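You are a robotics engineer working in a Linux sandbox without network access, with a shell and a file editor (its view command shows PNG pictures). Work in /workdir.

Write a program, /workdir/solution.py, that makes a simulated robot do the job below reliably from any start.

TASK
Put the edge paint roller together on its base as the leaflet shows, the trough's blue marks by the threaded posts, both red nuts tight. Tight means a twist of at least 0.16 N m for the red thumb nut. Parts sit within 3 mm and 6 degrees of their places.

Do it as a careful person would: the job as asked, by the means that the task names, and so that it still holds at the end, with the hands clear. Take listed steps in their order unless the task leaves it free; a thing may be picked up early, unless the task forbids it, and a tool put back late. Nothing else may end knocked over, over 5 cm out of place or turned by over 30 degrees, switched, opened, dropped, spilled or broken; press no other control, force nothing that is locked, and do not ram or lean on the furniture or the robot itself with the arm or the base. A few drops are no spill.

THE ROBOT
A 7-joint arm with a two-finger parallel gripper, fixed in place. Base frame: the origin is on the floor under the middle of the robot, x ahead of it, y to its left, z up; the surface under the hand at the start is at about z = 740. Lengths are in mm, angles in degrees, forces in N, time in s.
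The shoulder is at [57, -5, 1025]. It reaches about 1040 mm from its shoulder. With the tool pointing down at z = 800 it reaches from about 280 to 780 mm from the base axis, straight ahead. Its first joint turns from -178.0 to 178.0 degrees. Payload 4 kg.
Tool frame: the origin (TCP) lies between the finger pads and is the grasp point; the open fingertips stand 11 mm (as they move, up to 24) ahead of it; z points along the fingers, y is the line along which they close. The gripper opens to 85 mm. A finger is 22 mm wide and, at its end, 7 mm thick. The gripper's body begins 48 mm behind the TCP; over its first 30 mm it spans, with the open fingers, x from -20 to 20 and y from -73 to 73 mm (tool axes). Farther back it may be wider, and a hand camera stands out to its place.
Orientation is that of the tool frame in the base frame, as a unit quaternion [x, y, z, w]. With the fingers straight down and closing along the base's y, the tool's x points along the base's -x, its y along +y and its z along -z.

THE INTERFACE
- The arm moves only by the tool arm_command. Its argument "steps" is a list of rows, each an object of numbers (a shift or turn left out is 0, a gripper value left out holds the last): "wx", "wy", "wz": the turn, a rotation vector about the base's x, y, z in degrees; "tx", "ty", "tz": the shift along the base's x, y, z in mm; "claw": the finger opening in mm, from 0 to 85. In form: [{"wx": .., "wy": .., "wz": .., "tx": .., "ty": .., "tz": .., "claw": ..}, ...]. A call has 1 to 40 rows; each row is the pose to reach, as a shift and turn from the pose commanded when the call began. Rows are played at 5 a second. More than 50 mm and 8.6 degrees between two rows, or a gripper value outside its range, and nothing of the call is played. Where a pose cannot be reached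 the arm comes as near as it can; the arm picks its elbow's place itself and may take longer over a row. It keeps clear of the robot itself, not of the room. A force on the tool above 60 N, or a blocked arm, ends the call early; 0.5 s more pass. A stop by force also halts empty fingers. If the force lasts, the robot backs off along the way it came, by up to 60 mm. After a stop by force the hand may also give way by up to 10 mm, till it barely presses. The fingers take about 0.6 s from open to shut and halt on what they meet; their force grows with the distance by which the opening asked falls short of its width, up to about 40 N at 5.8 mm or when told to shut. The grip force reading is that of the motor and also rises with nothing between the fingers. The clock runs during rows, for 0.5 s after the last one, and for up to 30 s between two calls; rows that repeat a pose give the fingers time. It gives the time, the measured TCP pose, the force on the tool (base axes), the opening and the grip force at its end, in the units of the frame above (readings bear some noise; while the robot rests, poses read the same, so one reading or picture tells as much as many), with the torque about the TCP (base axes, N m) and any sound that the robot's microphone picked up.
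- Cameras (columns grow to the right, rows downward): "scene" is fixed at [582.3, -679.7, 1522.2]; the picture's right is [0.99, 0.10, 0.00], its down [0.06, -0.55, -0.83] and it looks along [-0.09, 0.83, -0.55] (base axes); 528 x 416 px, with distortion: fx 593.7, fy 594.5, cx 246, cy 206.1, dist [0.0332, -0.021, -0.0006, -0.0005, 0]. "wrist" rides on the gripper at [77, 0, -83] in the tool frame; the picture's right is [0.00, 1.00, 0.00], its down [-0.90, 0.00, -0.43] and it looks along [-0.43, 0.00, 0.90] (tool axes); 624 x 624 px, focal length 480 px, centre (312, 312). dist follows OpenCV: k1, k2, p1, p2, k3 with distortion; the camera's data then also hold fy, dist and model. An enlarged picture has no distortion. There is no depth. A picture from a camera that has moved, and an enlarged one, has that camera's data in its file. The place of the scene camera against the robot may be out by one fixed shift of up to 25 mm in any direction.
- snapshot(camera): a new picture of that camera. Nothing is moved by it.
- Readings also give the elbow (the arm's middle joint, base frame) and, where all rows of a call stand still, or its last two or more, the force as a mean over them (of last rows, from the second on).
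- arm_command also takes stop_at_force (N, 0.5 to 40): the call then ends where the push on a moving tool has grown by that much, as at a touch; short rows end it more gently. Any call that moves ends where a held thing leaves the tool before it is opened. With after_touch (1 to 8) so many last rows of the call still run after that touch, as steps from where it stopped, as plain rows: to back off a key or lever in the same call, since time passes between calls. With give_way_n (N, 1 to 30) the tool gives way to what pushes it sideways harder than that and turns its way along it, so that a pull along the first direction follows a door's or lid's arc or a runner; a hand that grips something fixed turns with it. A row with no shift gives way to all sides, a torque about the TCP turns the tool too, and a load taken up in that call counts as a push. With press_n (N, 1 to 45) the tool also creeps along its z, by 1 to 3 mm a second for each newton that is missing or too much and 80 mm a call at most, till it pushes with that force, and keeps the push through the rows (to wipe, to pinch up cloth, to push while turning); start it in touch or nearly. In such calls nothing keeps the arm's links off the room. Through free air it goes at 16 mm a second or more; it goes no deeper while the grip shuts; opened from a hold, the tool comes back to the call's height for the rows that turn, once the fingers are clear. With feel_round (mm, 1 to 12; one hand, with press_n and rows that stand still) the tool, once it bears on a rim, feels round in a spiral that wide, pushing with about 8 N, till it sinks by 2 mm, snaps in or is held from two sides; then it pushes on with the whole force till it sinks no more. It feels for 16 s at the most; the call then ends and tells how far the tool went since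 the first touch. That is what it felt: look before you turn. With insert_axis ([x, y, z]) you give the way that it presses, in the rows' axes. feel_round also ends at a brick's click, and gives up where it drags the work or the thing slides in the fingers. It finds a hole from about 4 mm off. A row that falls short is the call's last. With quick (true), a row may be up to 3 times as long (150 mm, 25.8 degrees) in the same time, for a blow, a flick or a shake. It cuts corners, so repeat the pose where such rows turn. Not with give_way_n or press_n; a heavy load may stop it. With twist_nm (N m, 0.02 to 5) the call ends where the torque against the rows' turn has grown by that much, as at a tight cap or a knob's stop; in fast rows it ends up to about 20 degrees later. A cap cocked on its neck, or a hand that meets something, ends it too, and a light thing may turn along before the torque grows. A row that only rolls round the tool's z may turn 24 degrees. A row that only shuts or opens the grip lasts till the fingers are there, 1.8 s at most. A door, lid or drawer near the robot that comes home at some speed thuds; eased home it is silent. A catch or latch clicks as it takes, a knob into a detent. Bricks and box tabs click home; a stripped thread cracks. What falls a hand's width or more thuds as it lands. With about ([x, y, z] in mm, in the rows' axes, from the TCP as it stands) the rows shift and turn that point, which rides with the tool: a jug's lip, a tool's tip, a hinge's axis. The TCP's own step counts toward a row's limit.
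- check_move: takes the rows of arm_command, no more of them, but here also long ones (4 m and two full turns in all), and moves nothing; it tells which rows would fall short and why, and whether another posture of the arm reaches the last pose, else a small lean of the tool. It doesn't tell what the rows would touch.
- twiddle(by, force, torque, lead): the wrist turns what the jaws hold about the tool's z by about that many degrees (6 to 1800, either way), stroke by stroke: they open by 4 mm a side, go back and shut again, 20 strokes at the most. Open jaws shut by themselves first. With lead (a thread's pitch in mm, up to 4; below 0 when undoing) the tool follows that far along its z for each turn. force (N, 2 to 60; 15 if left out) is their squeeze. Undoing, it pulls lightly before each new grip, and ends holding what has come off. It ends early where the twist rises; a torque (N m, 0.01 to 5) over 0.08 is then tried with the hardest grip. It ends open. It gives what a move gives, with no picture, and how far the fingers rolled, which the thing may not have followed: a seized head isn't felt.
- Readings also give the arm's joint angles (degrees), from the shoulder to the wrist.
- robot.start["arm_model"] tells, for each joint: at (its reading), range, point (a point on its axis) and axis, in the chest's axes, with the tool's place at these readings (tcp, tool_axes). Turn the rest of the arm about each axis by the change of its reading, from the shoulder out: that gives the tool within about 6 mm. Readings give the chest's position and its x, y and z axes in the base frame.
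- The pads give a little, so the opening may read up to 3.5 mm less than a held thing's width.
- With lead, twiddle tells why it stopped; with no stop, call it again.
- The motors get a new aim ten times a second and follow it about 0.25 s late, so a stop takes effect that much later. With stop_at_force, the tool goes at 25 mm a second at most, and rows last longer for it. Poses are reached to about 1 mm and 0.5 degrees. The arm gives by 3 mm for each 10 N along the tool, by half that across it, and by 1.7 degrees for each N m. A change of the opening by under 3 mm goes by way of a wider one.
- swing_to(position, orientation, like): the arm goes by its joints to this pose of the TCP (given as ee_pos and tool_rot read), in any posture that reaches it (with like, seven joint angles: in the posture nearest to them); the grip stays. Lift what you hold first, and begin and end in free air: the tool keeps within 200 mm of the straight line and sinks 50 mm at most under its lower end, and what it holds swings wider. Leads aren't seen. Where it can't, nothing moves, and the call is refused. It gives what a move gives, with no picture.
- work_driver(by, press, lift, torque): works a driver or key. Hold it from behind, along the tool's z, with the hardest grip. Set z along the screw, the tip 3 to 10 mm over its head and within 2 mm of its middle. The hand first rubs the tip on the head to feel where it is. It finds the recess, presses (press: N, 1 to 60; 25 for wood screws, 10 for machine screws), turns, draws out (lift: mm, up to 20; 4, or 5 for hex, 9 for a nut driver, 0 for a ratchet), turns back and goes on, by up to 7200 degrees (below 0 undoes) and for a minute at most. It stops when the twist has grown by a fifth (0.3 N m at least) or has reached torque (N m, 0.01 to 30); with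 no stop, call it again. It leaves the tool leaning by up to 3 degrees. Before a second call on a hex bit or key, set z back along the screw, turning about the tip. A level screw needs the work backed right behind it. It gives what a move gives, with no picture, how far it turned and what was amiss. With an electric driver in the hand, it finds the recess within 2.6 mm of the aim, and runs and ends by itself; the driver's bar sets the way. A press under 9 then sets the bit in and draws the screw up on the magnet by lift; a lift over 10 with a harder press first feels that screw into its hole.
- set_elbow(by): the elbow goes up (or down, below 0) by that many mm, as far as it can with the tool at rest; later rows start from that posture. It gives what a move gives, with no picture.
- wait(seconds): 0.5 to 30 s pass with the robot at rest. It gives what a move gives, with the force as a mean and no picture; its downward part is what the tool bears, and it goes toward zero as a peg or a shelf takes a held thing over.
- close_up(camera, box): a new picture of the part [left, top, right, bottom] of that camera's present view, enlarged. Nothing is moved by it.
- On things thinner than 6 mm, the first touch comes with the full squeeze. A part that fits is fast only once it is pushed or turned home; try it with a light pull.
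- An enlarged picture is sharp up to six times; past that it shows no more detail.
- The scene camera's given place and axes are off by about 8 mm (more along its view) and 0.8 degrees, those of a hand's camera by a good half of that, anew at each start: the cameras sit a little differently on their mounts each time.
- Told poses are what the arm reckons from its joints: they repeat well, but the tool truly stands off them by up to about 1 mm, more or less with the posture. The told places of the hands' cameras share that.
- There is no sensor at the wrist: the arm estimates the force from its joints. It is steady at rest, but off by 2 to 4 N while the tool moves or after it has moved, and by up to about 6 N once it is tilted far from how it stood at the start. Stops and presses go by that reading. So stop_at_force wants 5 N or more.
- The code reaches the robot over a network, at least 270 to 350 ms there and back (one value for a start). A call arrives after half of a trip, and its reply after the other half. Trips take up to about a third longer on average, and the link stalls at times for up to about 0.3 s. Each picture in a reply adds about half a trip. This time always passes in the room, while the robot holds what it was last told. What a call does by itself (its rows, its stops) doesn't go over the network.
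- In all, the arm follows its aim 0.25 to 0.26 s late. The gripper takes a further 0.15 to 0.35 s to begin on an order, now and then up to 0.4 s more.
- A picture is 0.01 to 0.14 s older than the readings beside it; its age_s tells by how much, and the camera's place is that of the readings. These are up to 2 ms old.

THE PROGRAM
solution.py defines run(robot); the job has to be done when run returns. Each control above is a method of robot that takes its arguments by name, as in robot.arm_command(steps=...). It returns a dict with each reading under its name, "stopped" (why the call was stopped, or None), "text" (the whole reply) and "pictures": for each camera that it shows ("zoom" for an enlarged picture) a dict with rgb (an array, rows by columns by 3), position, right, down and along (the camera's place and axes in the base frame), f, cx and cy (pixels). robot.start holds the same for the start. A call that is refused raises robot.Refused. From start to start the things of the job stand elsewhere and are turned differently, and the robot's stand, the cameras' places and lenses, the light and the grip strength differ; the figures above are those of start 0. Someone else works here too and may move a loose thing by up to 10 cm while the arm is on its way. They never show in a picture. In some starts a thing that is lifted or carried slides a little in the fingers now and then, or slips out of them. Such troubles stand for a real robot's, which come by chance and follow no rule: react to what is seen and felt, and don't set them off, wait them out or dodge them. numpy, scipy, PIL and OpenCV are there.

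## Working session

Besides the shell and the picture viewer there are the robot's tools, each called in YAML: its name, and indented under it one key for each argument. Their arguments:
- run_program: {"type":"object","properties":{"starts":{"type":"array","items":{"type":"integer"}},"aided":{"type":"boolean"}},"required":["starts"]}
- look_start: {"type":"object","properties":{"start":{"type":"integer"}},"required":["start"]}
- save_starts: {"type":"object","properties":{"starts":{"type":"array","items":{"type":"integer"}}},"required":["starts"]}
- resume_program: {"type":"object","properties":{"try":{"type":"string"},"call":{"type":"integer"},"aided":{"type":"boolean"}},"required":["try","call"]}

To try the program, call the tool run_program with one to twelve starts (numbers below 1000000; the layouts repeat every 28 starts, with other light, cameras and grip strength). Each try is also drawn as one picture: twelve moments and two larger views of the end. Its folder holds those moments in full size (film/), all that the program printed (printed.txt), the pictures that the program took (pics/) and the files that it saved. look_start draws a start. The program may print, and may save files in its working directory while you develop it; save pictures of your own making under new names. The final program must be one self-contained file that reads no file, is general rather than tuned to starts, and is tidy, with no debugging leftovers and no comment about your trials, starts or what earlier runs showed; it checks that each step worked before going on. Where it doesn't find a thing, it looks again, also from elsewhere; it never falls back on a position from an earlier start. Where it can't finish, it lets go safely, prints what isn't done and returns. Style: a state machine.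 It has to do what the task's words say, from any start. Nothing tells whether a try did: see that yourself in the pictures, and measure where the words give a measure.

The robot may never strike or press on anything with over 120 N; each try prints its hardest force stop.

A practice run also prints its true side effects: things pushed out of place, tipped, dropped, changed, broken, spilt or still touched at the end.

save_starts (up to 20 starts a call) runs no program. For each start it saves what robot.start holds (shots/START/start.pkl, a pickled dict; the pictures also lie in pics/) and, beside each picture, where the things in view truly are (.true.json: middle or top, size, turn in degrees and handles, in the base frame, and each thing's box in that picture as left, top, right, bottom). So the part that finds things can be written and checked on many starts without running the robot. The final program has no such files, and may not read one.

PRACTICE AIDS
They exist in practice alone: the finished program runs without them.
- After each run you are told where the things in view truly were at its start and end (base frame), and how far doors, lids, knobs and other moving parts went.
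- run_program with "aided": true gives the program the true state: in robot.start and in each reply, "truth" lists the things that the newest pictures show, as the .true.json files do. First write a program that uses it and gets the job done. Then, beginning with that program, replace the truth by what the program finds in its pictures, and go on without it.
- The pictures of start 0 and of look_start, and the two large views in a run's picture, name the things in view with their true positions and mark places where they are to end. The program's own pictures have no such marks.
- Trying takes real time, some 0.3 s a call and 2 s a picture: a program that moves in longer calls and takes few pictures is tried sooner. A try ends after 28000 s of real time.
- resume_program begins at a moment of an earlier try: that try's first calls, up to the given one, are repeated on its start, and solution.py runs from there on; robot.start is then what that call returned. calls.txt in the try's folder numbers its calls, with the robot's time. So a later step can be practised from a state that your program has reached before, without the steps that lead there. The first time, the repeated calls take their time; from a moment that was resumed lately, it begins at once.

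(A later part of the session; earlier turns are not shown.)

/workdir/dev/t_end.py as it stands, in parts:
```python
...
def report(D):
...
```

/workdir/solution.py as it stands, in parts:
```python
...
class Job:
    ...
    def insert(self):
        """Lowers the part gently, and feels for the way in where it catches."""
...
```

View /workdir/runs/039_start280/film.png

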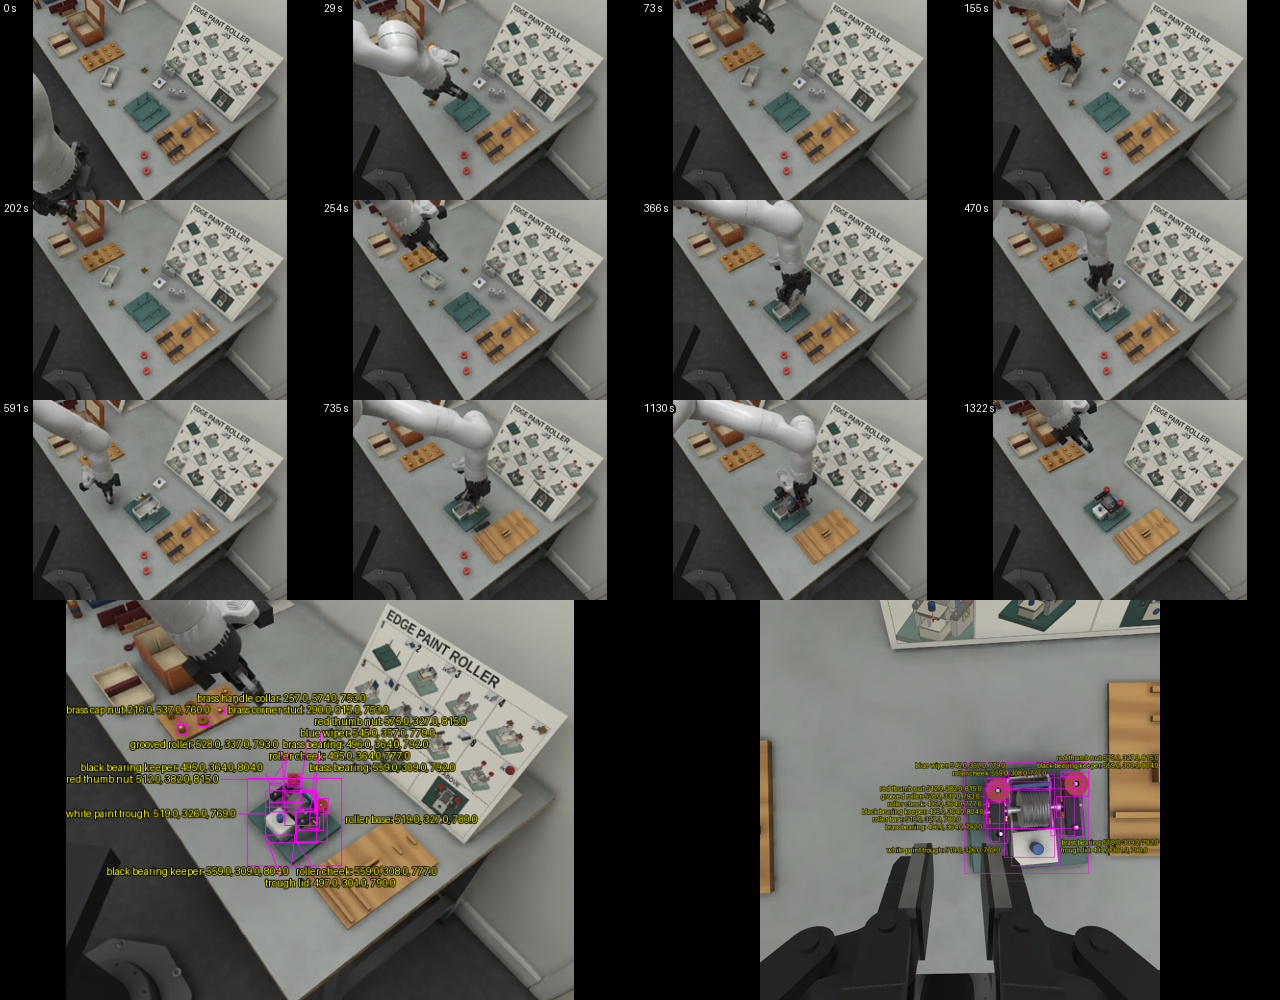

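run_program:
  starts: [578,579,582,583,584,585,586,587,567,573]
  aided: false

```text
start 578: the program ran to its end; ended at 990 s after 210 calls; force stops 0; side effects: none; picture: runs/040_start578/film.png
truly, at the start (base frame, mm): roller base middle [537.0, 286.0, 780.0], turned -35.0 degrees; white paint trough middle [298.0, 368.0, 755.0], turned -85.0 degrees; roller cheek middle [468.0, 483.0, 763.0], turned -106.0 degrees; brass bearing middle [435.0, 350.0, 748.0], turned 52.0 degrees; black bearing keeper middle [637.0, 166.0, 758.0], turned -45.0 degrees; roller cheek middle [423.0, 564.0, 763.0], turned 112.0 degrees; brass bearing middle [655.0, 400.0, 748.0], turned 171.0 degrees; black bearing keeper middle [682.0, 121.0, 758.0], turned -45.0 degrees; grooved roller middle [776.0, 260.0, 768.0], turned -45.0 degrees; blue wiper middle [716.0, 200.0, 767.0], turned 45.0 degrees; trough lid middle [372.0, 254.0, 752.0], turned 122.0 degrees; red thumb nut middle [521.0, 70.0, 747.0], turned 72.0 degrees; red thumb nut middle [577.0, 125.0, 747.0], turned 113.0 degrees; brass cap nut middle [252.0, 502.0, 760.0], turned -45.0 degrees; brass handle collar middle [293.0, 539.0, 753.0], turned -45.0 degrees; brass cap nut middle [212.0, 542.0, 760.0], turned -45.0 degrees
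truly, at the end (base frame, mm): roller base middle [538.0, 286.0, 780.0], turned -35.0 degrees; white paint trough middle [538.0, 286.0, 769.0], turned -35.0 degrees; roller cheek middle [510.0, 322.0, 777.0], turned 145.0 degrees; brass bearing middle [510.0, 322.0, 792.0], turned -36.0 degrees; black bearing keeper middle [511.0, 322.0, 804.0], turned -35.0 degrees; roller cheek middle [579.0, 272.0, 777.0], turned -35.0 degrees; brass bearing middle [580.0, 272.0, 792.0], turned 144.0 degrees; black bearing keeper middle [579.0, 274.0, 804.0], turned -35.0 degrees; grooved roller middle [546.0, 297.0, 793.0], turned -36.0 degrees; blue wiper middle [562.0, 320.0, 779.0], turned -36.0 degrees; trough lid middle [520.0, 260.0, 790.0], turned 145.0 degrees; red thumb nut middle [593.0, 292.0, 815.0], turned 51.0 degrees; red thumb nut middle [525.0, 341.0, 815.0], turned 112.0 degrees; leaflet middle [759.0, 532.0, 873.0], turned -44.0 degrees; brass handle collar middle [293.0, 539.0, 753.0], turned -45.0 degrees; brass cap nut middle [252.0, 502.0, 760.0], turned -45.0 degrees
All parts sit in their places and both nuts are tight.

start 579: the program ran to its end; ended at 1210 s after 301 calls; force stops 0; side effects: none; picture: runs/040_start579/film.png
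truly, at the start (base frame, mm): roller base middle [478.0, 317.0, 780.0], turned -46.0 degrees; white paint trough middle [318.0, 338.0, 755.0], turned -52.0 degrees; roller cheek middle [410.0, 440.0, 763.0], turned -45.0 degrees; brass bearing middle [192.0, 371.0, 748.0], turned 115.0 degrees; black bearing keeper middle [519.0, 154.0, 758.0], turned -54.0 degrees; roller cheek middle [244.0, 456.0, 763.0], turned -96.0 degrees; brass bearing middle [357.0, 473.0, 748.0], turned -175.0 degrees; black bearing keeper middle [556.0, 103.0, 758.0], turned -54.0 degrees; grooved roller middle [671.0, 225.0, 768.0], turned -54.0 degrees; blue wiper middle [602.0, 175.0, 767.0], turned 36.0 degrees; trough lid middle [409.0, 583.0, 752.0], turned -106.0 degrees; red thumb nut middle [372.0, 221.0, 747.0], turned -56.0 degrees; red thumb nut middle [495.0, 47.0, 747.0], turned -133.0 degrees; brass cap nut middle [181.0, 502.0, 760.0], turned -45.0 degrees; brass handle collar middle [222.0, 539.0, 753.0], turned -45.0 degrees; brass cap nut middle [141.0, 542.0, 760.0], turned -45.0 degrees
truly, at the end (base frame, mm): roller base middle [478.0, 317.0, 780.0], turned -46.0 degrees; white paint trough middle [478.0, 316.0, 769.0], turned -46.0 degrees; roller cheek middle [459.0, 356.0, 777.0], turned -46.0 degrees; brass bearing middle [517.0, 295.0, 792.0], turned 134.0 degrees; black bearing keeper middle [458.0, 356.0, 804.0], turned -46.0 degrees; roller cheek middle [517.0, 295.0, 777.0], turned 134.0 degrees; brass bearing middle [459.0, 356.0, 792.0], turned 134.0 degrees; black bearing keeper middle [516.0, 296.0, 804.0], turned -46.0 degrees; grooved roller middle [488.0, 324.0, 793.0], turned -46.0 degrees; blue wiper middle [508.0, 344.0, 779.0], turned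 134.0 degrees; trough lid middle [455.0, 293.0, 790.0], turned 134.0 degrees; red thumb nut middle [476.0, 373.0, 815.0], turned -75.0 degrees; red thumb nut middle [534.0, 312.0, 815.0], turned -142.0 degrees; leaflet middle [704.0, 491.0, 873.0], turned -47.0 degrees; brass handle collar middle [222.0, 539.0, 753.0], turned -45.0 degrees; brass cap nut middle [181.0, 502.0, 760.0], turned -45.0 degrees
wiper: the arm was stopped on its way (stopped in row 10: the held thing left the tool; the commanded pose is now the measured one)
All parts sit in their places and both nuts are tight.

start 582: the program ran to its end; ended at 1024 s after 225 calls; force stops 0; side effects: none; picture: runs/040_start582/film.png
truly, at the start (base frame, mm): roller base middle [537.0, 275.0, 780.0], turned -46.0 degrees; white paint trough middle [340.0, 446.0, 755.0], turned -147.0 degrees; roller cheek middle [492.0, 549.0, 763.0], turned -6.0 degrees; brass bearing middle [624.0, 330.0, 748.0], turned 123.0 degrees; black bearing keeper middle [593.0, 136.0, 758.0], turned -46.0 degrees; roller cheek middle [538.0, 472.0, 763.0], turned -163.0 degrees; brass bearing middle [640.0, 409.0, 748.0], turned -65.0 degrees; black bearing keeper middle [637.0, 90.0, 758.0], turned -46.0 degrees; grooved roller middle [734.0, 227.0, 768.0], turned -46.0 degrees; blue wiper middle [673.0, 168.0, 767.0], turned 44.0 degrees; trough lid middle [365.0, 299.0, 752.0], turned 7.0 degrees; red thumb nut middle [486.0, 116.0, 747.0], turned 99.0 degrees; red thumb nut middle [594.0, 18.0, 747.0], turned -156.0 degrees; roller parts board middle [673.0, 168.0, 750.0], turned -46.0 degrees
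truly, at the end (base frame, mm): roller base middle [537.0, 276.0, 780.0], turned -46.0 degrees; white paint trough middle [537.0, 276.0, 769.0], turned -46.0 degrees; roller cheek middle [576.0, 254.0, 777.0], turned -46.0 degrees; brass bearing middle [516.0, 315.0, 792.0], turned 134.0 degrees; black bearing keeper middle [517.0, 315.0, 804.0], turned -46.0 degrees; roller cheek middle [517.0, 315.0, 777.0], turned 134.0 degrees; brass bearing middle [575.0, 254.0, 792.0], turned -47.0 degrees; black bearing keeper middle [575.0, 254.0, 804.0], turned -46.0 degrees; grooved roller middle [545.0, 286.0, 793.0], turned -46.0 degrees; blue wiper middle [566.0, 303.0, 779.0], turned -46.0 degrees; trough lid middle [513.0, 253.0, 790.0], turned -46.0 degrees; red thumb nut middle [535.0, 332.0, 815.0], turned 95.0 degrees; red thumb nut middle [593.0, 271.0, 815.0], turned -177.0 degrees; roller parts board middle [673.0, 168.0, 750.0], turned -46.0 degrees; brass cap nut middle [252.0, 502.0, 760.0], turned -45.0 degrees; brass handle collar middle [293.0, 539.0, 753.0], turned -45.0 degrees
All parts sit in their places and both nuts are tight.

start 583: the program ran to its end; ended at 1032 s after 227 calls; force stops 0; side effects: none; picture: runs/040_start583/film.png
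truly, at the start (base frame, mm): roller base middle [595.0, 173.0, 780.0], turned -31.0 degrees; white paint trough middle [402.0, 169.0, 755.0], turned -139.0 degrees; roller cheek middle [536.0, 443.0, 763.0], turned -179.0 degrees; brass bearing middle [702.0, 311.0, 748.0], turned 70.0 degrees; black bearing keeper middle [701.0, 18.0, 758.0], turned -40.0 degrees; roller cheek middle [451.0, 287.0, 763.0], turned 150.0 degrees; brass bearing middle [485.0, 381.0, 748.0], turned -31.0 degrees; black bearing keeper middle [750.0, -23.0, 758.0], turned -40.0 degrees; grooved roller middle [831.0, 124.0, 768.0], turned -40.0 degrees; blue wiper middle [777.0, 59.0, 767.0], turned 50.0 degrees; trough lid middle [536.0, 49.0, 752.0], turned -39.0 degrees; red thumb nut middle [555.0, -19.0, 747.0], turned 133.0 degrees; red thumb nut middle [629.0, -88.0, 747.0], turned 105.0 degrees
truly, at the end (base frame, mm): roller base middle [595.0, 173.0, 780.0], turned -31.0 degrees; white paint trough middle [596.0, 172.0, 769.0], turned -31.0 degrees; roller cheek middle [638.0, 163.0, 777.0], turned 150.0 degrees; brass bearing middle [638.0, 163.0, 792.0], turned 150.0 degrees; black bearing keeper middle [565.0, 205.0, 804.0], turned -31.0 degrees; roller cheek middle [565.0, 205.0, 777.0], turned 149.0 degrees; brass bearing middle [566.0, 205.0, 792.0], turned -31.0 degrees; black bearing keeper middle [638.0, 163.0, 804.0], turned -31.0 degrees; grooved roller middle [602.0, 184.0, 793.0], turned -30.0 degrees; blue wiper middle [617.0, 206.0, 779.0], turned -31.0 degrees; trough lid middle [580.0, 143.0, 790.0], turned -31.0 degrees; red thumb nut middle [578.0, 226.0, 815.0], turned 116.0 degrees; red thumb nut middle [650.0, 183.0, 815.0], turned 123.0 degrees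; brass handle collar middle [363.0, 397.0, 753.0], turned -45.0 degrees; leaflet middle [806.0, 439.0, 873.0], turned -49.0 degrees; brass corner stud middle [396.0, 438.0, 753.0], turned -45.0 degrees
All parts sit in their places and both nuts are tight.

start 584: the program ran to its end; ended at 1210 s after 294 calls; force stops 0; side effects: none; picture: runs/040_start584/film.png
truly, at the start (base frame, mm): roller base middle [568.0, 211.0, 780.0], turned -28.0 degrees; white paint trough middle [330.0, 268.0, 755.0], turned 37.0 degrees; roller cheek middle [448.0, 299.0, 763.0], turned -68.0 degrees; brass bearing middle [614.0, 420.0, 748.0], turned -157.0 degrees; black bearing keeper middle [663.0, 47.0, 758.0], turned -50.0 degrees; roller cheek middle [714.0, 265.0, 763.0], turned 79.0 degrees; brass bearing middle [478.0, 384.0, 748.0], turned 177.0 degrees; black bearing keeper middle [705.0, -2.0, 758.0], turned -50.0 degrees; grooved roller middle [810.0, 129.0, 768.0], turned -50.0 degrees; blue wiper middle [745.0, 74.0, 767.0], turned 40.0 degrees; trough lid middle [412.0, 416.0, 752.0], turned -127.0 degrees; red thumb nut middle [513.0, 94.0, 747.0], turned -173.0 degrees; red thumb nut middle [603.0, -32.0, 747.0], turned -51.0 degrees; roller parts board middle [745.0, 74.0, 750.0], turned -50.0 degrees; brass cap nut middle [287.0, 396.0, 760.0], turned -45.0 degrees
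truly, at the end (base frame, mm): roller base middle [568.0, 211.0, 780.0], turned -28.0 degrees; white paint trough middle [568.0, 210.0, 769.0], turned -28.0 degrees; roller cheek middle [537.0, 241.0, 777.0], turned -28.0 degrees; brass bearing middle [537.0, 241.0, 792.0], turned 152.0 degrees; black bearing keeper middle [536.0, 241.0, 804.0], turned -28.0 degrees; roller cheek middle [611.0, 202.0, 777.0], turned -27.0 degrees; brass bearing middle [611.0, 202.0, 792.0], turned 153.0 degrees; black bearing keeper middle [610.0, 203.0, 804.0], turned -28.0 degrees; grooved roller middle [574.0, 221.0, 793.0], turned -27.0 degrees; blue wiper middle [587.0, 246.0, 779.0], turned -28.0 degrees; trough lid middle [554.0, 181.0, 790.0], turned 152.0 degrees; red thumb nut middle [548.0, 263.0, 815.0], turned 178.0 degrees; red thumb nut middle [622.0, 224.0, 815.0], turned -56.0 degrees; brass handle collar middle [328.0, 433.0, 753.0], turned -45.0 degrees; brass corner stud middle [360.0, 474.0, 753.0], turned -45.0 degrees; brass cap nut middle [287.0, 396.0, 760.0], turned -45.0 degrees
left cheek: the arm was stopped on its way (stopped in row 26: the held thing left the tool; the commanded pose is now the measured one)
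left bearing: it is not where it was
roller: the arm was stopped on its way (stopped in row 7: the held thing left the tool; the commanded pose is now the measured one)
All parts sit in their places and both nuts are tight.

start 585: the program ran to its end; ended at 1202 s after 328 calls; force stops 0; side effects: none; picture: runs/040_start585/film.png
truly, at the start (base frame, mm): roller base middle [572.0, 282.0, 780.0], turned -14.0 degrees; white paint trough middle [429.0, 182.0, 755.0], turned 111.0 degrees; roller cheek middle [365.0, 413.0, 763.0], turned 99.0 degrees; brass bearing middle [425.0, 519.0, 748.0], turned -44.0 degrees; black bearing keeper middle [653.0, 81.0, 758.0], turned -44.0 degrees; roller cheek middle [494.0, 415.0, 763.0], turned 137.0 degrees; brass bearing middle [357.0, 223.0, 748.0], turned -174.0 degrees; black bearing keeper middle [699.0, 36.0, 758.0], turned -44.0 degrees; grooved roller middle [790.0, 177.0, 768.0], turned -44.0 degrees; blue wiper middle [731.0, 116.0, 767.0], turned 46.0 degrees; trough lid middle [504.0, 47.0, 752.0], turned -36.0 degrees; red thumb nut middle [615.0, -2.0, 747.0], turned 137.0 degrees; red thumb nut middle [658.0, -27.0, 747.0], turned 27.0 degrees; brass cap nut middle [252.0, 431.0, 760.0], turned -45.0 degrees; brass handle collar middle [293.0, 468.0, 753.0], turned -45.0 degrees; brass cap nut middle [212.0, 471.0, 760.0], turned -45.0 degrees
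truly, at the end (base frame, mm): roller base middle [572.0, 282.0, 780.0], turned -14.0 degrees; white paint trough middle [573.0, 283.0, 769.0], turned -14.0 degrees; roller cheek middle [616.0, 285.0, 777.0], turned -14.0 degrees; brass bearing middle [615.0, 285.0, 792.0], turned -14.0 degrees; black bearing keeper middle [615.0, 284.0, 804.0], turned -14.0 degrees; roller cheek middle [534.0, 305.0, 777.0], turned 166.0 degrees; brass bearing middle [533.0, 305.0, 792.0], turned 166.0 degrees; black bearing keeper middle [534.0, 306.0, 804.0], turned -14.0 degrees; grooved roller middle [574.0, 294.0, 793.0], turned -14.0 degrees; blue wiper middle [583.0, 322.0, 779.0], turned -14.0 degrees; trough lid middle [565.0, 252.0, 790.0], turned -14.0 degrees; red thumb nut middle [541.0, 328.0, 815.0], turned 122.0 degrees; red thumb nut middle [622.0, 308.0, 815.0], turned 11.0 degrees; leaflet middle [737.0, 474.0, 873.0], turned -49.0 degrees; brass corner stud middle [325.0, 509.0, 753.0], turned -45.0 degrees; brass corner stud middle [357.0, 541.0, 753.0], turned -45.0 degrees
truly, parts that move: closing tab turns from 0 (shut) to 100 (open) degrees: 85 at the start, 85 to 85 on the way, 85 at the end
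left bearing: it is not where it was
wiper: it does not find its slot
All parts sit in their places and both nuts are tight.

start 586: the program ran to its end; ended at 1049 s after 242 calls; force stops 0; side effects: none; picture: runs/040_start586/film.png
truly, at the start (base frame, mm): roller base middle [502.0, 277.0, 780.0], turned -50.0 degrees; white paint trough middle [355.0, 345.0, 755.0], turned -25.0 degrees; roller cheek middle [471.0, 442.0, 763.0], turned 80.0 degrees; brass bearing middle [540.0, 95.0, 748.0], turned -43.0 degrees; black bearing keeper middle [602.0, 149.0, 758.0], turned -48.0 degrees; roller cheek middle [364.0, 179.0, 763.0], turned 107.0 degrees; brass bearing middle [407.0, 541.0, 748.0], turned 127.0 degrees; black bearing keeper middle [645.0, 102.0, 758.0], turned -48.0 degrees; grooved roller middle [746.0, 235.0, 768.0], turned -48.0 degrees; blue wiper middle [683.0, 179.0, 767.0], turned 42.0 degrees; trough lid middle [597.0, 406.0, 752.0], turned 32.0 degrees; red thumb nut middle [437.0, 147.0, 747.0], turned -57.0 degrees; red thumb nut middle [488.0, 58.0, 747.0], turned -1.0 degrees; roller parts board middle [683.0, 179.0, 750.0], turned -48.0 degrees
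truly, at the end (base frame, mm): roller base middle [502.0, 277.0, 780.0], turned -50.0 degrees; white paint trough middle [501.0, 277.0, 769.0], turned -50.0 degrees; roller cheek middle [485.0, 317.0, 777.0], turned 130.0 degrees; brass bearing middle [485.0, 318.0, 792.0], turned -50.0 degrees; black bearing keeper middle [539.0, 254.0, 804.0], turned -51.0 degrees; roller cheek middle [538.0, 252.0, 777.0], turned 130.0 degrees; brass bearing middle [538.0, 253.0, 792.0], turned 130.0 degrees; black bearing keeper middle [485.0, 318.0, 804.0], turned -50.0 degrees; grooved roller middle [512.0, 286.0, 793.0], turned -50.0 degrees; blue wiper middle [532.0, 303.0, 779.0], turned 130.0 degrees; trough lid middle [476.0, 257.0, 790.0], turned -50.0 degrees; red thumb nut middle [504.0, 333.0, 815.0], turned -81.0 degrees; red thumb nut middle [557.0, 268.0, 815.0], turned -23.0 degrees; brass handle collar middle [257.0, 504.0, 753.0], turned -45.0 degrees; brass cap nut middle [216.0, 467.0, 760.0], turned -45.0 degrees; brass corner stud middle [290.0, 545.0, 753.0], turned -45.0 degrees
trough: the fingers did not close on it as planned
All parts sit in their places and both nuts are tight.

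start 587: the program ran to its end; ended at 1452 s after 372 calls; force stops 0; side effects: none; picture: runs/040_start587/film.png
truly, at the start (base frame, mm): roller base middle [624.0, 254.0, 780.0], turned 29.0 degrees; white paint trough middle [463.0, 136.0, 755.0], turned -47.0 degrees; roller cheek middle [445.0, 339.0, 763.0], turned 1.0 degrees; brass bearing middle [587.0, 381.0, 748.0], turned -71.0 degrees; black bearing keeper middle [671.0, 21.0, 758.0], turned -41.0 degrees; roller cheek middle [815.0, 214.0, 763.0], turned 45.0 degrees; brass bearing middle [510.0, 91.0, 748.0], turned 115.0 degrees; black bearing keeper middle [719.0, -21.0, 758.0], turned -41.0 degrees; grooved roller middle [802.0, 125.0, 768.0], turned -41.0 degrees; blue wiper middle [747.0, 61.0, 767.0], turned 49.0 degrees; trough lid middle [551.0, 6.0, 752.0], turned -17.0 degrees; red thumb nut middle [646.0, -59.0, 747.0], turned 140.0 degrees; red thumb nut middle [676.0, -122.0, 747.0], turned -3.0 degrees; roller parts board middle [747.0, 61.0, 750.0], turned -41.0 degrees
truly, at the end (base frame, mm): roller base middle [623.0, 254.0, 780.0], turned 29.0 degrees; white paint trough middle [623.0, 255.0, 769.0], turned 29.0 degrees; roller cheek middle [653.0, 287.0, 777.0], turned -151.0 degrees; brass bearing middle [581.0, 246.0, 792.0], turned -151.0 degrees; black bearing keeper middle [581.0, 246.0, 804.0], turned 29.0 degrees; roller cheek middle [580.0, 246.0, 777.0], turned 29.0 degrees; brass bearing middle [654.0, 287.0, 792.0], turned -151.0 degrees; black bearing keeper middle [653.0, 286.0, 804.0], turned -151.0 degrees; grooved roller middle [617.0, 266.0, 793.0], turned 29.0 degrees; blue wiper middle [604.0, 291.0, 779.0], turned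 29.0 degrees; trough lid middle [640.0, 227.0, 790.0], turned 29.0 degrees; red thumb nut middle [569.0, 267.0, 815.0], turned 163.0 degrees; red thumb nut middle [642.0, 307.0, 815.0], turned -8.0 degrees; leaflet middle [783.0, 451.0, 873.0], turned -42.0 degrees; brass corner stud middle [428.0, 470.0, 753.0], turned -45.0 degrees; brass corner stud middle [396.0, 438.0, 753.0], turned -45.0 degrees
truly, parts that move: closing tab turns from 0 (shut) to 100 (open) degrees: 85 at the start, 85 to 85 on the way, 85 at the end; vanity case lid turns from 0 (shut) to 102 (open) degrees: 102 at the start, 102 to 102 on the way, 102 at the end
left cheek: the arm was stopped on its way (stopped in row 7: the held thing left the tool; the commanded pose is now the measured one)
right cheek: the arm was stopped on its way (stopped in row 10: the held thing left the tool; the commanded pose is now the measured one)
right keeper: the arm was stopped on its way (stopped in row 8: the held thing left the tool; the commanded pose is now the measured one)
All parts sit in their places and both nuts are tight.

start 567: the program ran to its end; ended at 1011 s after 230 calls; force stops 0; side effects: none; picture: runs/040_start567/film.png
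truly, at the start (base frame, mm): roller base middle [536.0, 286.0, 780.0], turned -53.0 degrees; white paint trough middle [261.0, 363.0, 755.0], turned -163.0 degrees; roller cheek middle [386.0, 516.0, 763.0], turned -115.0 degrees; brass bearing middle [444.0, 449.0, 748.0], turned -57.0 degrees; black bearing keeper middle [556.0, 81.0, 758.0], turned -48.0 degrees; roller cheek middle [358.0, 195.0, 763.0], turned 87.0 degrees; brass bearing middle [472.0, 417.0, 748.0], turned 60.0 degrees; black bearing keeper middle [599.0, 34.0, 758.0], turned -48.0 degrees; grooved roller middle [700.0, 169.0, 768.0], turned -48.0 degrees; blue wiper middle [637.0, 112.0, 767.0], turned 42.0 degrees; trough lid middle [446.0, 43.0, 752.0], turned -176.0 degrees; red thumb nut middle [397.0, 139.0, 747.0], turned -148.0 degrees; red thumb nut middle [530.0, 6.0, 747.0], turned -133.0 degrees; roller parts board middle [637.0, 112.0, 750.0], turned -48.0 degrees; brass cap nut middle [181.0, 431.0, 760.0], turned -45.0 degrees; brass handle collar middle [222.0, 468.0, 753.0], turned -45.0 degrees
truly, at the end (base frame, mm): roller base middle [537.0, 286.0, 780.0], turned -53.0 degrees; white paint trough middle [537.0, 286.0, 769.0], turned -52.0 degrees; roller cheek middle [522.0, 327.0, 777.0], turned -53.0 degrees; brass bearing middle [573.0, 261.0, 792.0], turned -53.0 degrees; black bearing keeper middle [522.0, 327.0, 804.0], turned -53.0 degrees; roller cheek middle [573.0, 261.0, 777.0], turned -52.0 degrees; brass bearing middle [521.0, 328.0, 792.0], turned 128.0 degrees; black bearing keeper middle [572.0, 261.0, 804.0], turned -53.0 degrees; grooved roller middle [548.0, 294.0, 793.0], turned -52.0 degrees; blue wiper middle [569.0, 310.0, 779.0], turned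 128.0 degrees; trough lid middle [512.0, 265.0, 790.0], turned 127.0 degrees; red thumb nut middle [541.0, 342.0, 815.0], turned -147.0 degrees; red thumb nut middle [592.0, 275.0, 815.0], turned -144.0 degrees; leaflet middle [685.0, 493.0, 873.0], turned -53.0 degrees; brass corner stud middle [286.0, 541.0, 753.0], turned -45.0 degrees; brass corner stud middle [254.0, 509.0, 753.0], turned -45.0 degrees
All parts sit in their places and both nuts are tight.

start 573: the program ran to its end; ended at 1019 s after 222 calls; force stops 0; side effects: none; picture: runs/040_start573/film.png
truly, at the start (base frame, mm): roller base middle [550.0, 359.0, 780.0], turned 41.0 degrees; white paint trough middle [315.0, 341.0, 755.0], turned 180.0 degrees; roller cheek middle [474.0, 454.0, 763.0], turned 159.0 degrees; brass bearing middle [434.0, 556.0, 748.0], turned -41.0 degrees; black bearing keeper middle [618.0, 198.0, 758.0], turned -35.0 degrees; roller cheek middle [586.0, 545.0, 763.0], turned 49.0 degrees; brass bearing middle [446.0, 246.0, 748.0], turned 128.0 degrees; black bearing keeper middle [671.0, 162.0, 758.0], turned -35.0 degrees; grooved roller middle [738.0, 316.0, 768.0], turned -35.0 degrees; blue wiper middle [690.0, 246.0, 767.0], turned 55.0 degrees; trough lid middle [377.0, 262.0, 752.0], turned -126.0 degrees; red thumb nut middle [590.0, 82.0, 747.0], turned 71.0 degrees; red thumb nut middle [598.0, -13.0, 747.0], turned -5.0 degrees; roller parts board middle [690.0, 246.0, 750.0], turned -35.0 degrees
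truly, at the end (base frame, mm): roller base middle [550.0, 360.0, 780.0], turned 41.0 degrees; white paint trough middle [550.0, 359.0, 769.0], turned 42.0 degrees; roller cheek middle [510.0, 341.0, 777.0], turned -139.0 degrees; brass bearing middle [510.0, 341.0, 792.0], turned -139.0 degrees; black bearing keeper middle [510.0, 341.0, 804.0], turned 41.0 degrees; roller cheek middle [572.0, 397.0, 777.0], turned 42.0 degrees; brass bearing middle [573.0, 397.0, 792.0], turned -138.0 degrees; black bearing keeper middle [573.0, 396.0, 804.0], turned 42.0 degrees; grooved roller middle [542.0, 369.0, 793.0], turned 42.0 degrees; blue wiper middle [523.0, 389.0, 779.0], turned 42.0 degrees; trough lid middle [573.0, 335.0, 790.0], turned -138.0 degrees; red thumb nut middle [494.0, 359.0, 815.0], turned 72.0 degrees; red thumb nut middle [557.0, 415.0, 815.0], turned 6.0 degrees; brass handle collar middle [293.0, 539.0, 753.0], turned -45.0 degrees; brass corner stud middle [325.0, 580.0, 753.0], turned -45.0 degrees; brass corner stud middle [357.0, 612.0, 753.0], turned -45.0 degrees
All parts sit in their places and both nuts are tight.
```

```bash
cd /workdir && cat > /tmp/e2.py <<'EOF'
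import sys; sys.path.insert(0,'/workdir/dev')
from t_end import report
N=None
report({
578:dict(b=(538,286,-35),tr=[(538,286,-35)],ch=[(510,322,145),(579,272,-35)],be=[(510,322,-36),(580,272,144)],ke=[(511,322,-35),(579,274,-35)],ro=[(546,297,-36)],wi=[(562,320,-36)],li=[(520,260,145)],nu=[(593,292,N),(525,341,N)]),
579:dict(b=(478,317,-46),tr=[(478,316,-46)],ch=[(459,356,-46),(517,295,134)],be=[(517,295,134),(459,356,134)],ke=[(458,356,-46),(516,296,-46)],ro=[(488,324,-46)],wi=[(508,344,134)],li=[(455,293,134)],nu=[(476,373,N),(534,312,N)]),
582:dict(b=(537,276,-46),tr=[(537,276,-46)],ch=[(576,254,-46),(517,315,134)],be=[(516,315,134),(575,254,-47)],ke=[(517,315,-46),(575,254,-46)],ro=[(545,286,-46)],wi=[(566,303,-46)],li=[(513,253,-46)],nu=[(535,332,N),(593,271,N)]),
583:dict(b=(595,173,-31),tr=[(596,172,-31)],ch=[(638,163,150),(565,205,149)],be=[(638,163,150),(566,205,-31)],ke=[(565,205,-31),(638,163,-31)],ro=[(602,184,-30)],wi=[(617,206,-31)],li=[(580,143,-31)],nu=[(578,226,N),(650,183,N)]),
584:dict(b=(568,211,-28),tr=[(568,210,-28)],ch=[(537,241,-28),(611,202,-27)],be=[(537,241,152),(611,202,153)],ke=[(536,241,-28),(610,203,-28)],ro=[(574,221,-27)],wi=[(587,246,-28)],li=[(554,181,152)],nu=[(548,263,N),(622,224,N)]),
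585:dict(b=(572,282,-14),tr=[(573,283,-14)],ch=[(616,285,-14),(534,305,166)],be=[(615,285,-14),(533,305,166)],ke=[(615,284,-14),(534,306,-14)],ro=[(574,294,-14)],wi=[(583,322,-14)],li=[(565,252,-14)],nu=[(541,328,N),(622,308,N)]),
586:dict(b=(502,277,-50),tr=[(501,277,-50)],ch=[(485,317,130),(538,252,130)],be=[(485,318,-50),(538,253,130)],ke=[(539,254,-51),(485,318,-50)],ro=[(512,286,-50)],wi=[(532,303,130)],li=[(476,257,-50)],nu=[(504,333,N),(557,268,N)]),
587:dict(b=(623,254,29),tr=[(623,255,29)],ch=[(653,287,-151),(580,246,29)],be=[(581,246,-151),(654,287,-151)],ke=[(581,246,29),(653,286,-151)],ro=[(617,266,29)],wi=[(604,291,29)],li=[(640,227,29)],nu=[(569,267,N),(642,307,N)]),
567:dict(b=(537,286,-53),tr=[(537,286,-52)],ch=[(522,327,-53),(573,261,-52)],be=[(573,261,-53),(521,328,128)],ke=[(522,327,-53),(572,261,-53)],ro=[(548,294,-52)],wi=[(569,310,128)],li=[(512,265,127)],nu=[(541,342,N),(592,275,N)]),
573:dict(b=(550,360,41),tr=[(550,359,42)],ch=[(510,341,-139),(572,397,42)],be=[(510,341,-139),(573,397,-138)],ke=[(510,341,41),(573,396,42)],ro=[(542,369,42)],wi=[(523,389,42)],li=[(573,335,-138)],nu=[(494,359,N),(557,415,N)]),
})
EOF
python3 /tmp/e2.py; cmp solution.py runs/040_start573/solution.py && cmp solution.py runs/039_start280/solution.py && echo same; ls runs/040_start585/film runs/040_start585/pics | tail -8
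python3 - <<'EOF'
import glob
from PIL import Image
ims=[]
for d in sorted(glob.glob('/workdir/runs/039_*')+glob.glob('/workdir/runs/040_*')):
    p=sorted(glob.glob(d+'/pics/*.png')+glob.glob(d+'/pics/*.jpg'))
    ims.append(Image.open(p[-1]).convert('RGB').resize((300,300)))
    print(d[-12:],p[-1].split('/')[-1],end='; ')
W=Image.new('RGB',(1500,1200))
for i,m in enumerate(ims): W.paste(m,(300*(i%5),300*(i//5)))
W.save('/tmp/ends.png')
EOF
echo; grep -c "left the tool" runs/039_*/printed.txt runs/040_*/printed.txt | grep -v ":0"
```

```text
578 tr 0.0/0 ch 1.6/0 be 1.6/1 ke 1.7/0 ro 0.6/1 wi 1.1/1 li 1.4/0 nu 0.7/0
579 tr 1.0/0 ch 0.9/0 be 0.9/0 ke 0.6/0 ro 2.1/0 wi 1.4/0 li 1.3/0 nu 0.6/0
582 tr 0.0/0 ch 0.9/0 be 1.2/1 ke 1.0/0 ro 1.7/0 wi 1.1/0 li 0.3/0 nu 0.6/0
583 tr 1.4/0 ch 1.0/1 be 0.8/1 ke 1.0/0 ro 0.3/1 wi 2.1/0 li 2.6/0 nu 0.4/0
584 tr 1.0/0 ch 1.2/1 be 1.2/1 ke 1.6/0 ro 1.5/1 wi 0.8/0 li 1.7/0 nu 0.5/0
585 tr 1.4/0 ch 0.6/0 be 1.4/0 ke 1.3/0 ro 1.3/0 wi 1.4/0 li 2.2/0 nu 0.8/0
586 tr 1.0/0 ch 1.5/0 be 1.0/0 ke 0.8/1 ro 0.6/0 wi 1.0/0 li 1.4/0 nu 0.7/0
587 tr 1.0/0 ch 1.3/0 be 1.4/0 ke 1.4/0 ro 0.7/0 wi 1.7/0 li 2.1/0 nu 1.2/0
567 tr 0.0/1 ch 0.8/1 be 1.3/1 ke 1.0/0 ro 0.6/1 wi 0.5/1 li 1.8/0 nu 0.3/0
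573 tr 1.0/1 ch 1.3/1 be 1.3/1 ke 1.4/1 ro 1.0/1 wi 1.6/1 li 1.4/1 nu 1.4/0
same
363_zoom.json
363_zoom.png
368_zoom.json
368_zoom.png
370_zoom.json
370_zoom.png
372_zoom.json
372_zoom.png
039_start280 383_zoom.png; 039_start284 300_zoom.png; 039_start286 270_zoom.png; 039_start288 272_zoom.png; 039_start290 250_zoom.png; 039_start294 249_zoom.png; 039_start296 254_zoom.png; 039_start297 290_zoom.png; 039_start300 282_zoom.png; 039_start301 297_zoom.png; 040_start567 271_zoom.png; 040_start573 263_zoom.png; 040_start578 251_zoom.png; 040_start579 346_zoom.png; 040_start582 265_zoom.png; 040_start583 268_zoom.png; 040_start584 338_zoom.png; 040_start585 372_zoom.png; 040_start586 284_zoom.png; 040_start587 420_zoom.png; 
runs/039_start280/printed.txt:4
runs/039_start301/printed.txt:1
runs/040_start579/printed.txt:1
runs/040_start584/printed.txt:2
runs/040_start587/printed.txt:3
```

View /tmp/ends.png

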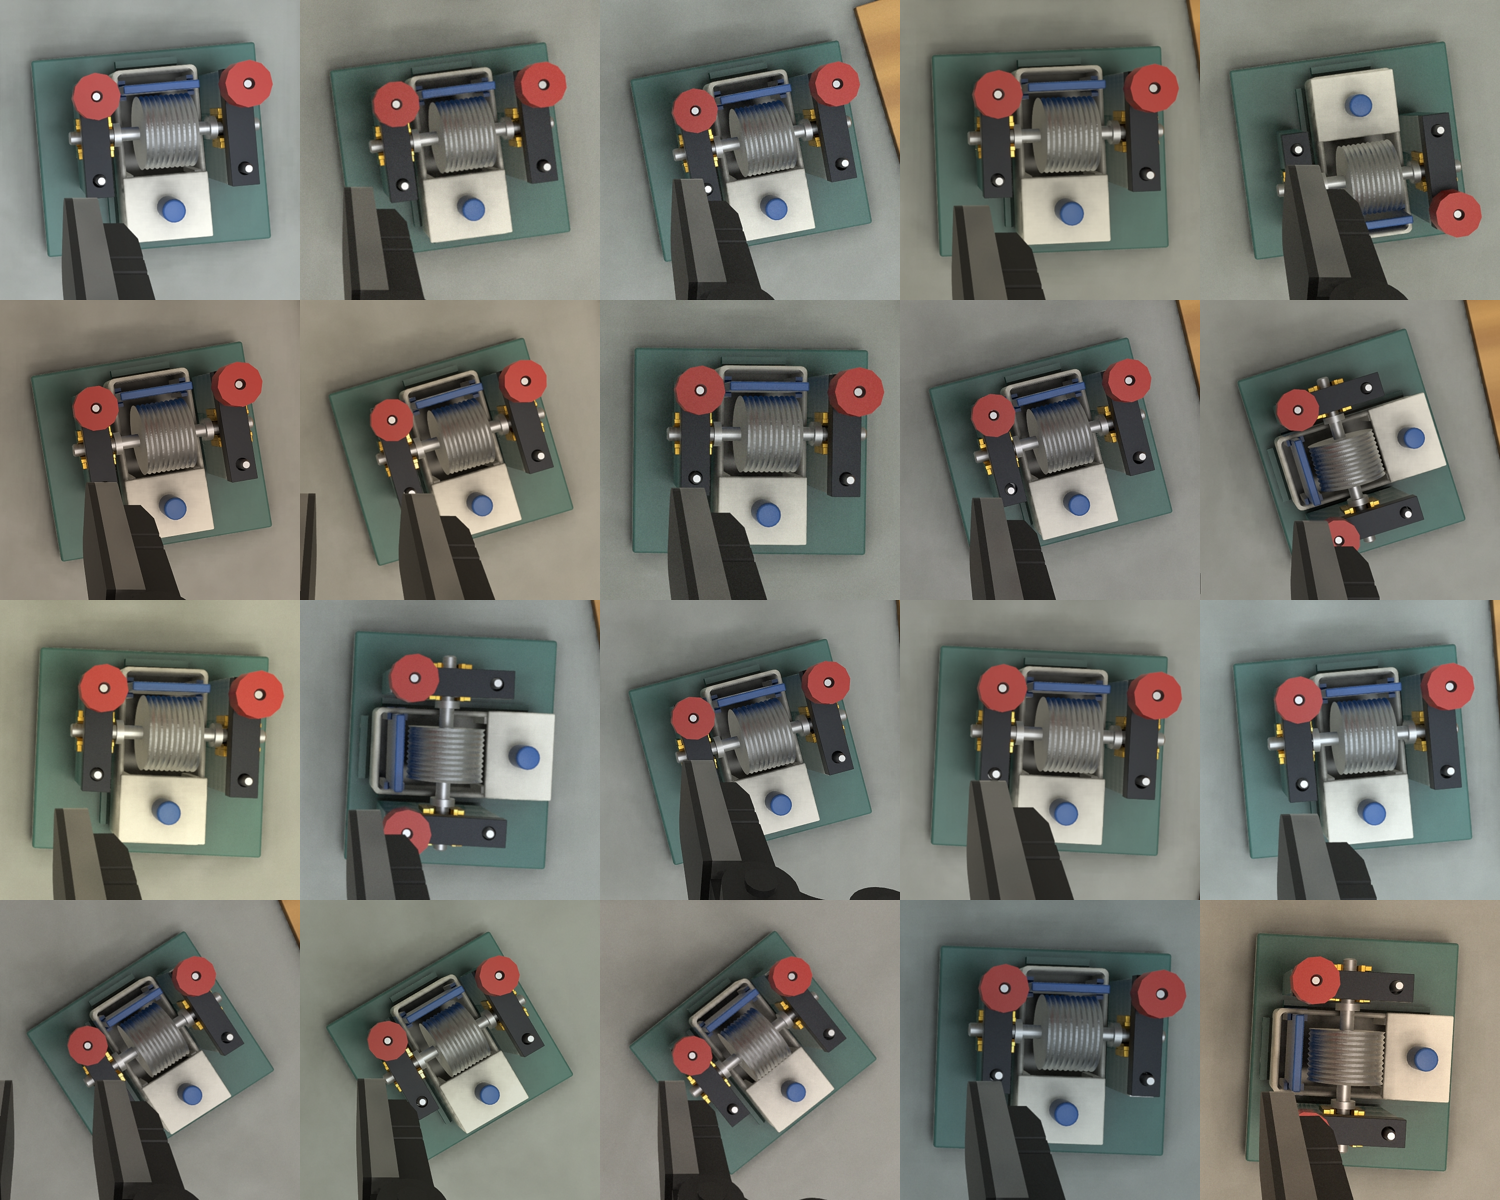

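View /workdir/runs/040_start585/film.png

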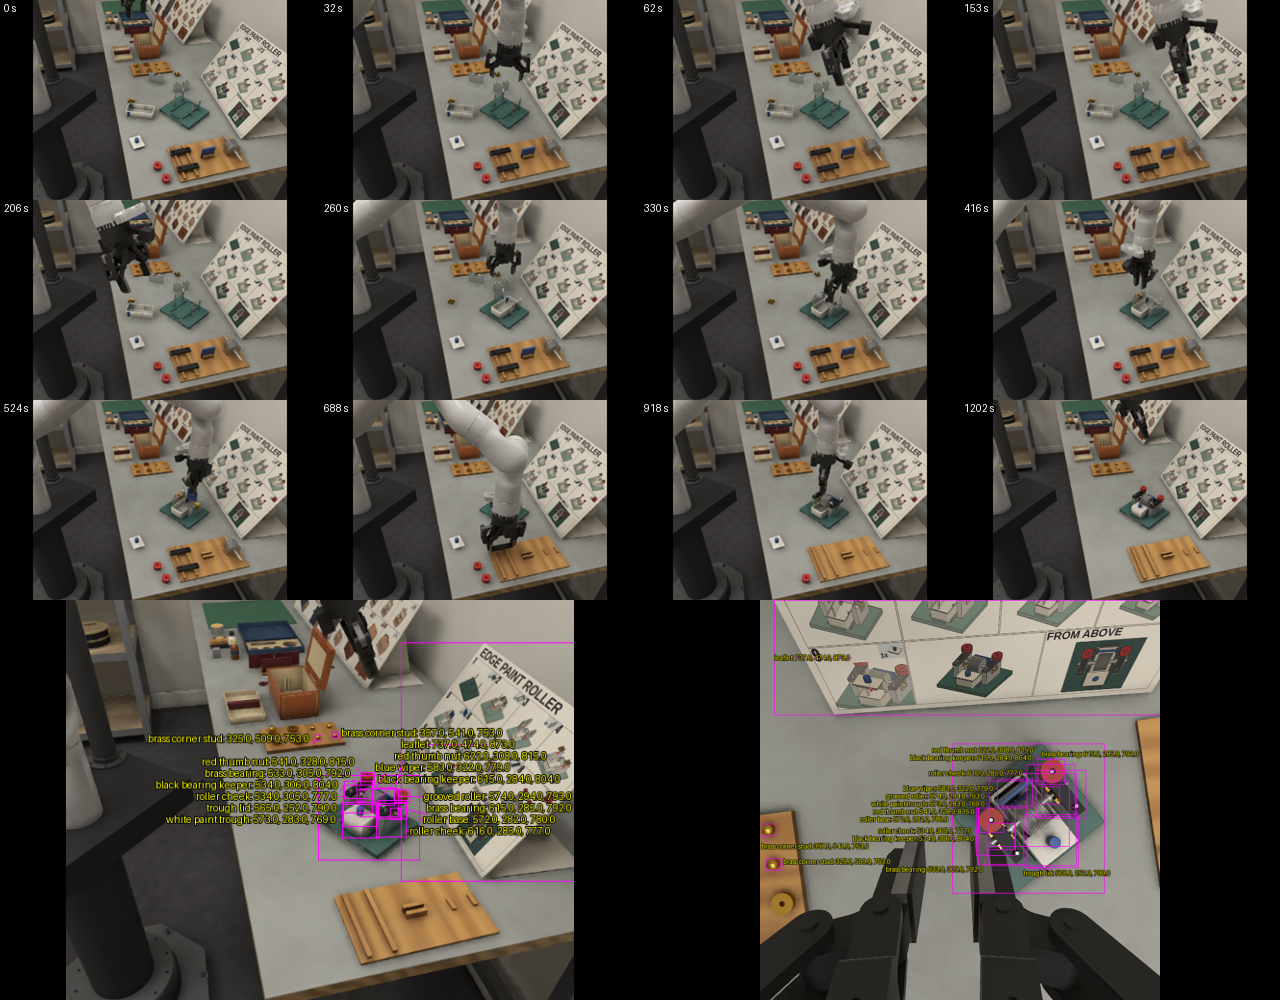

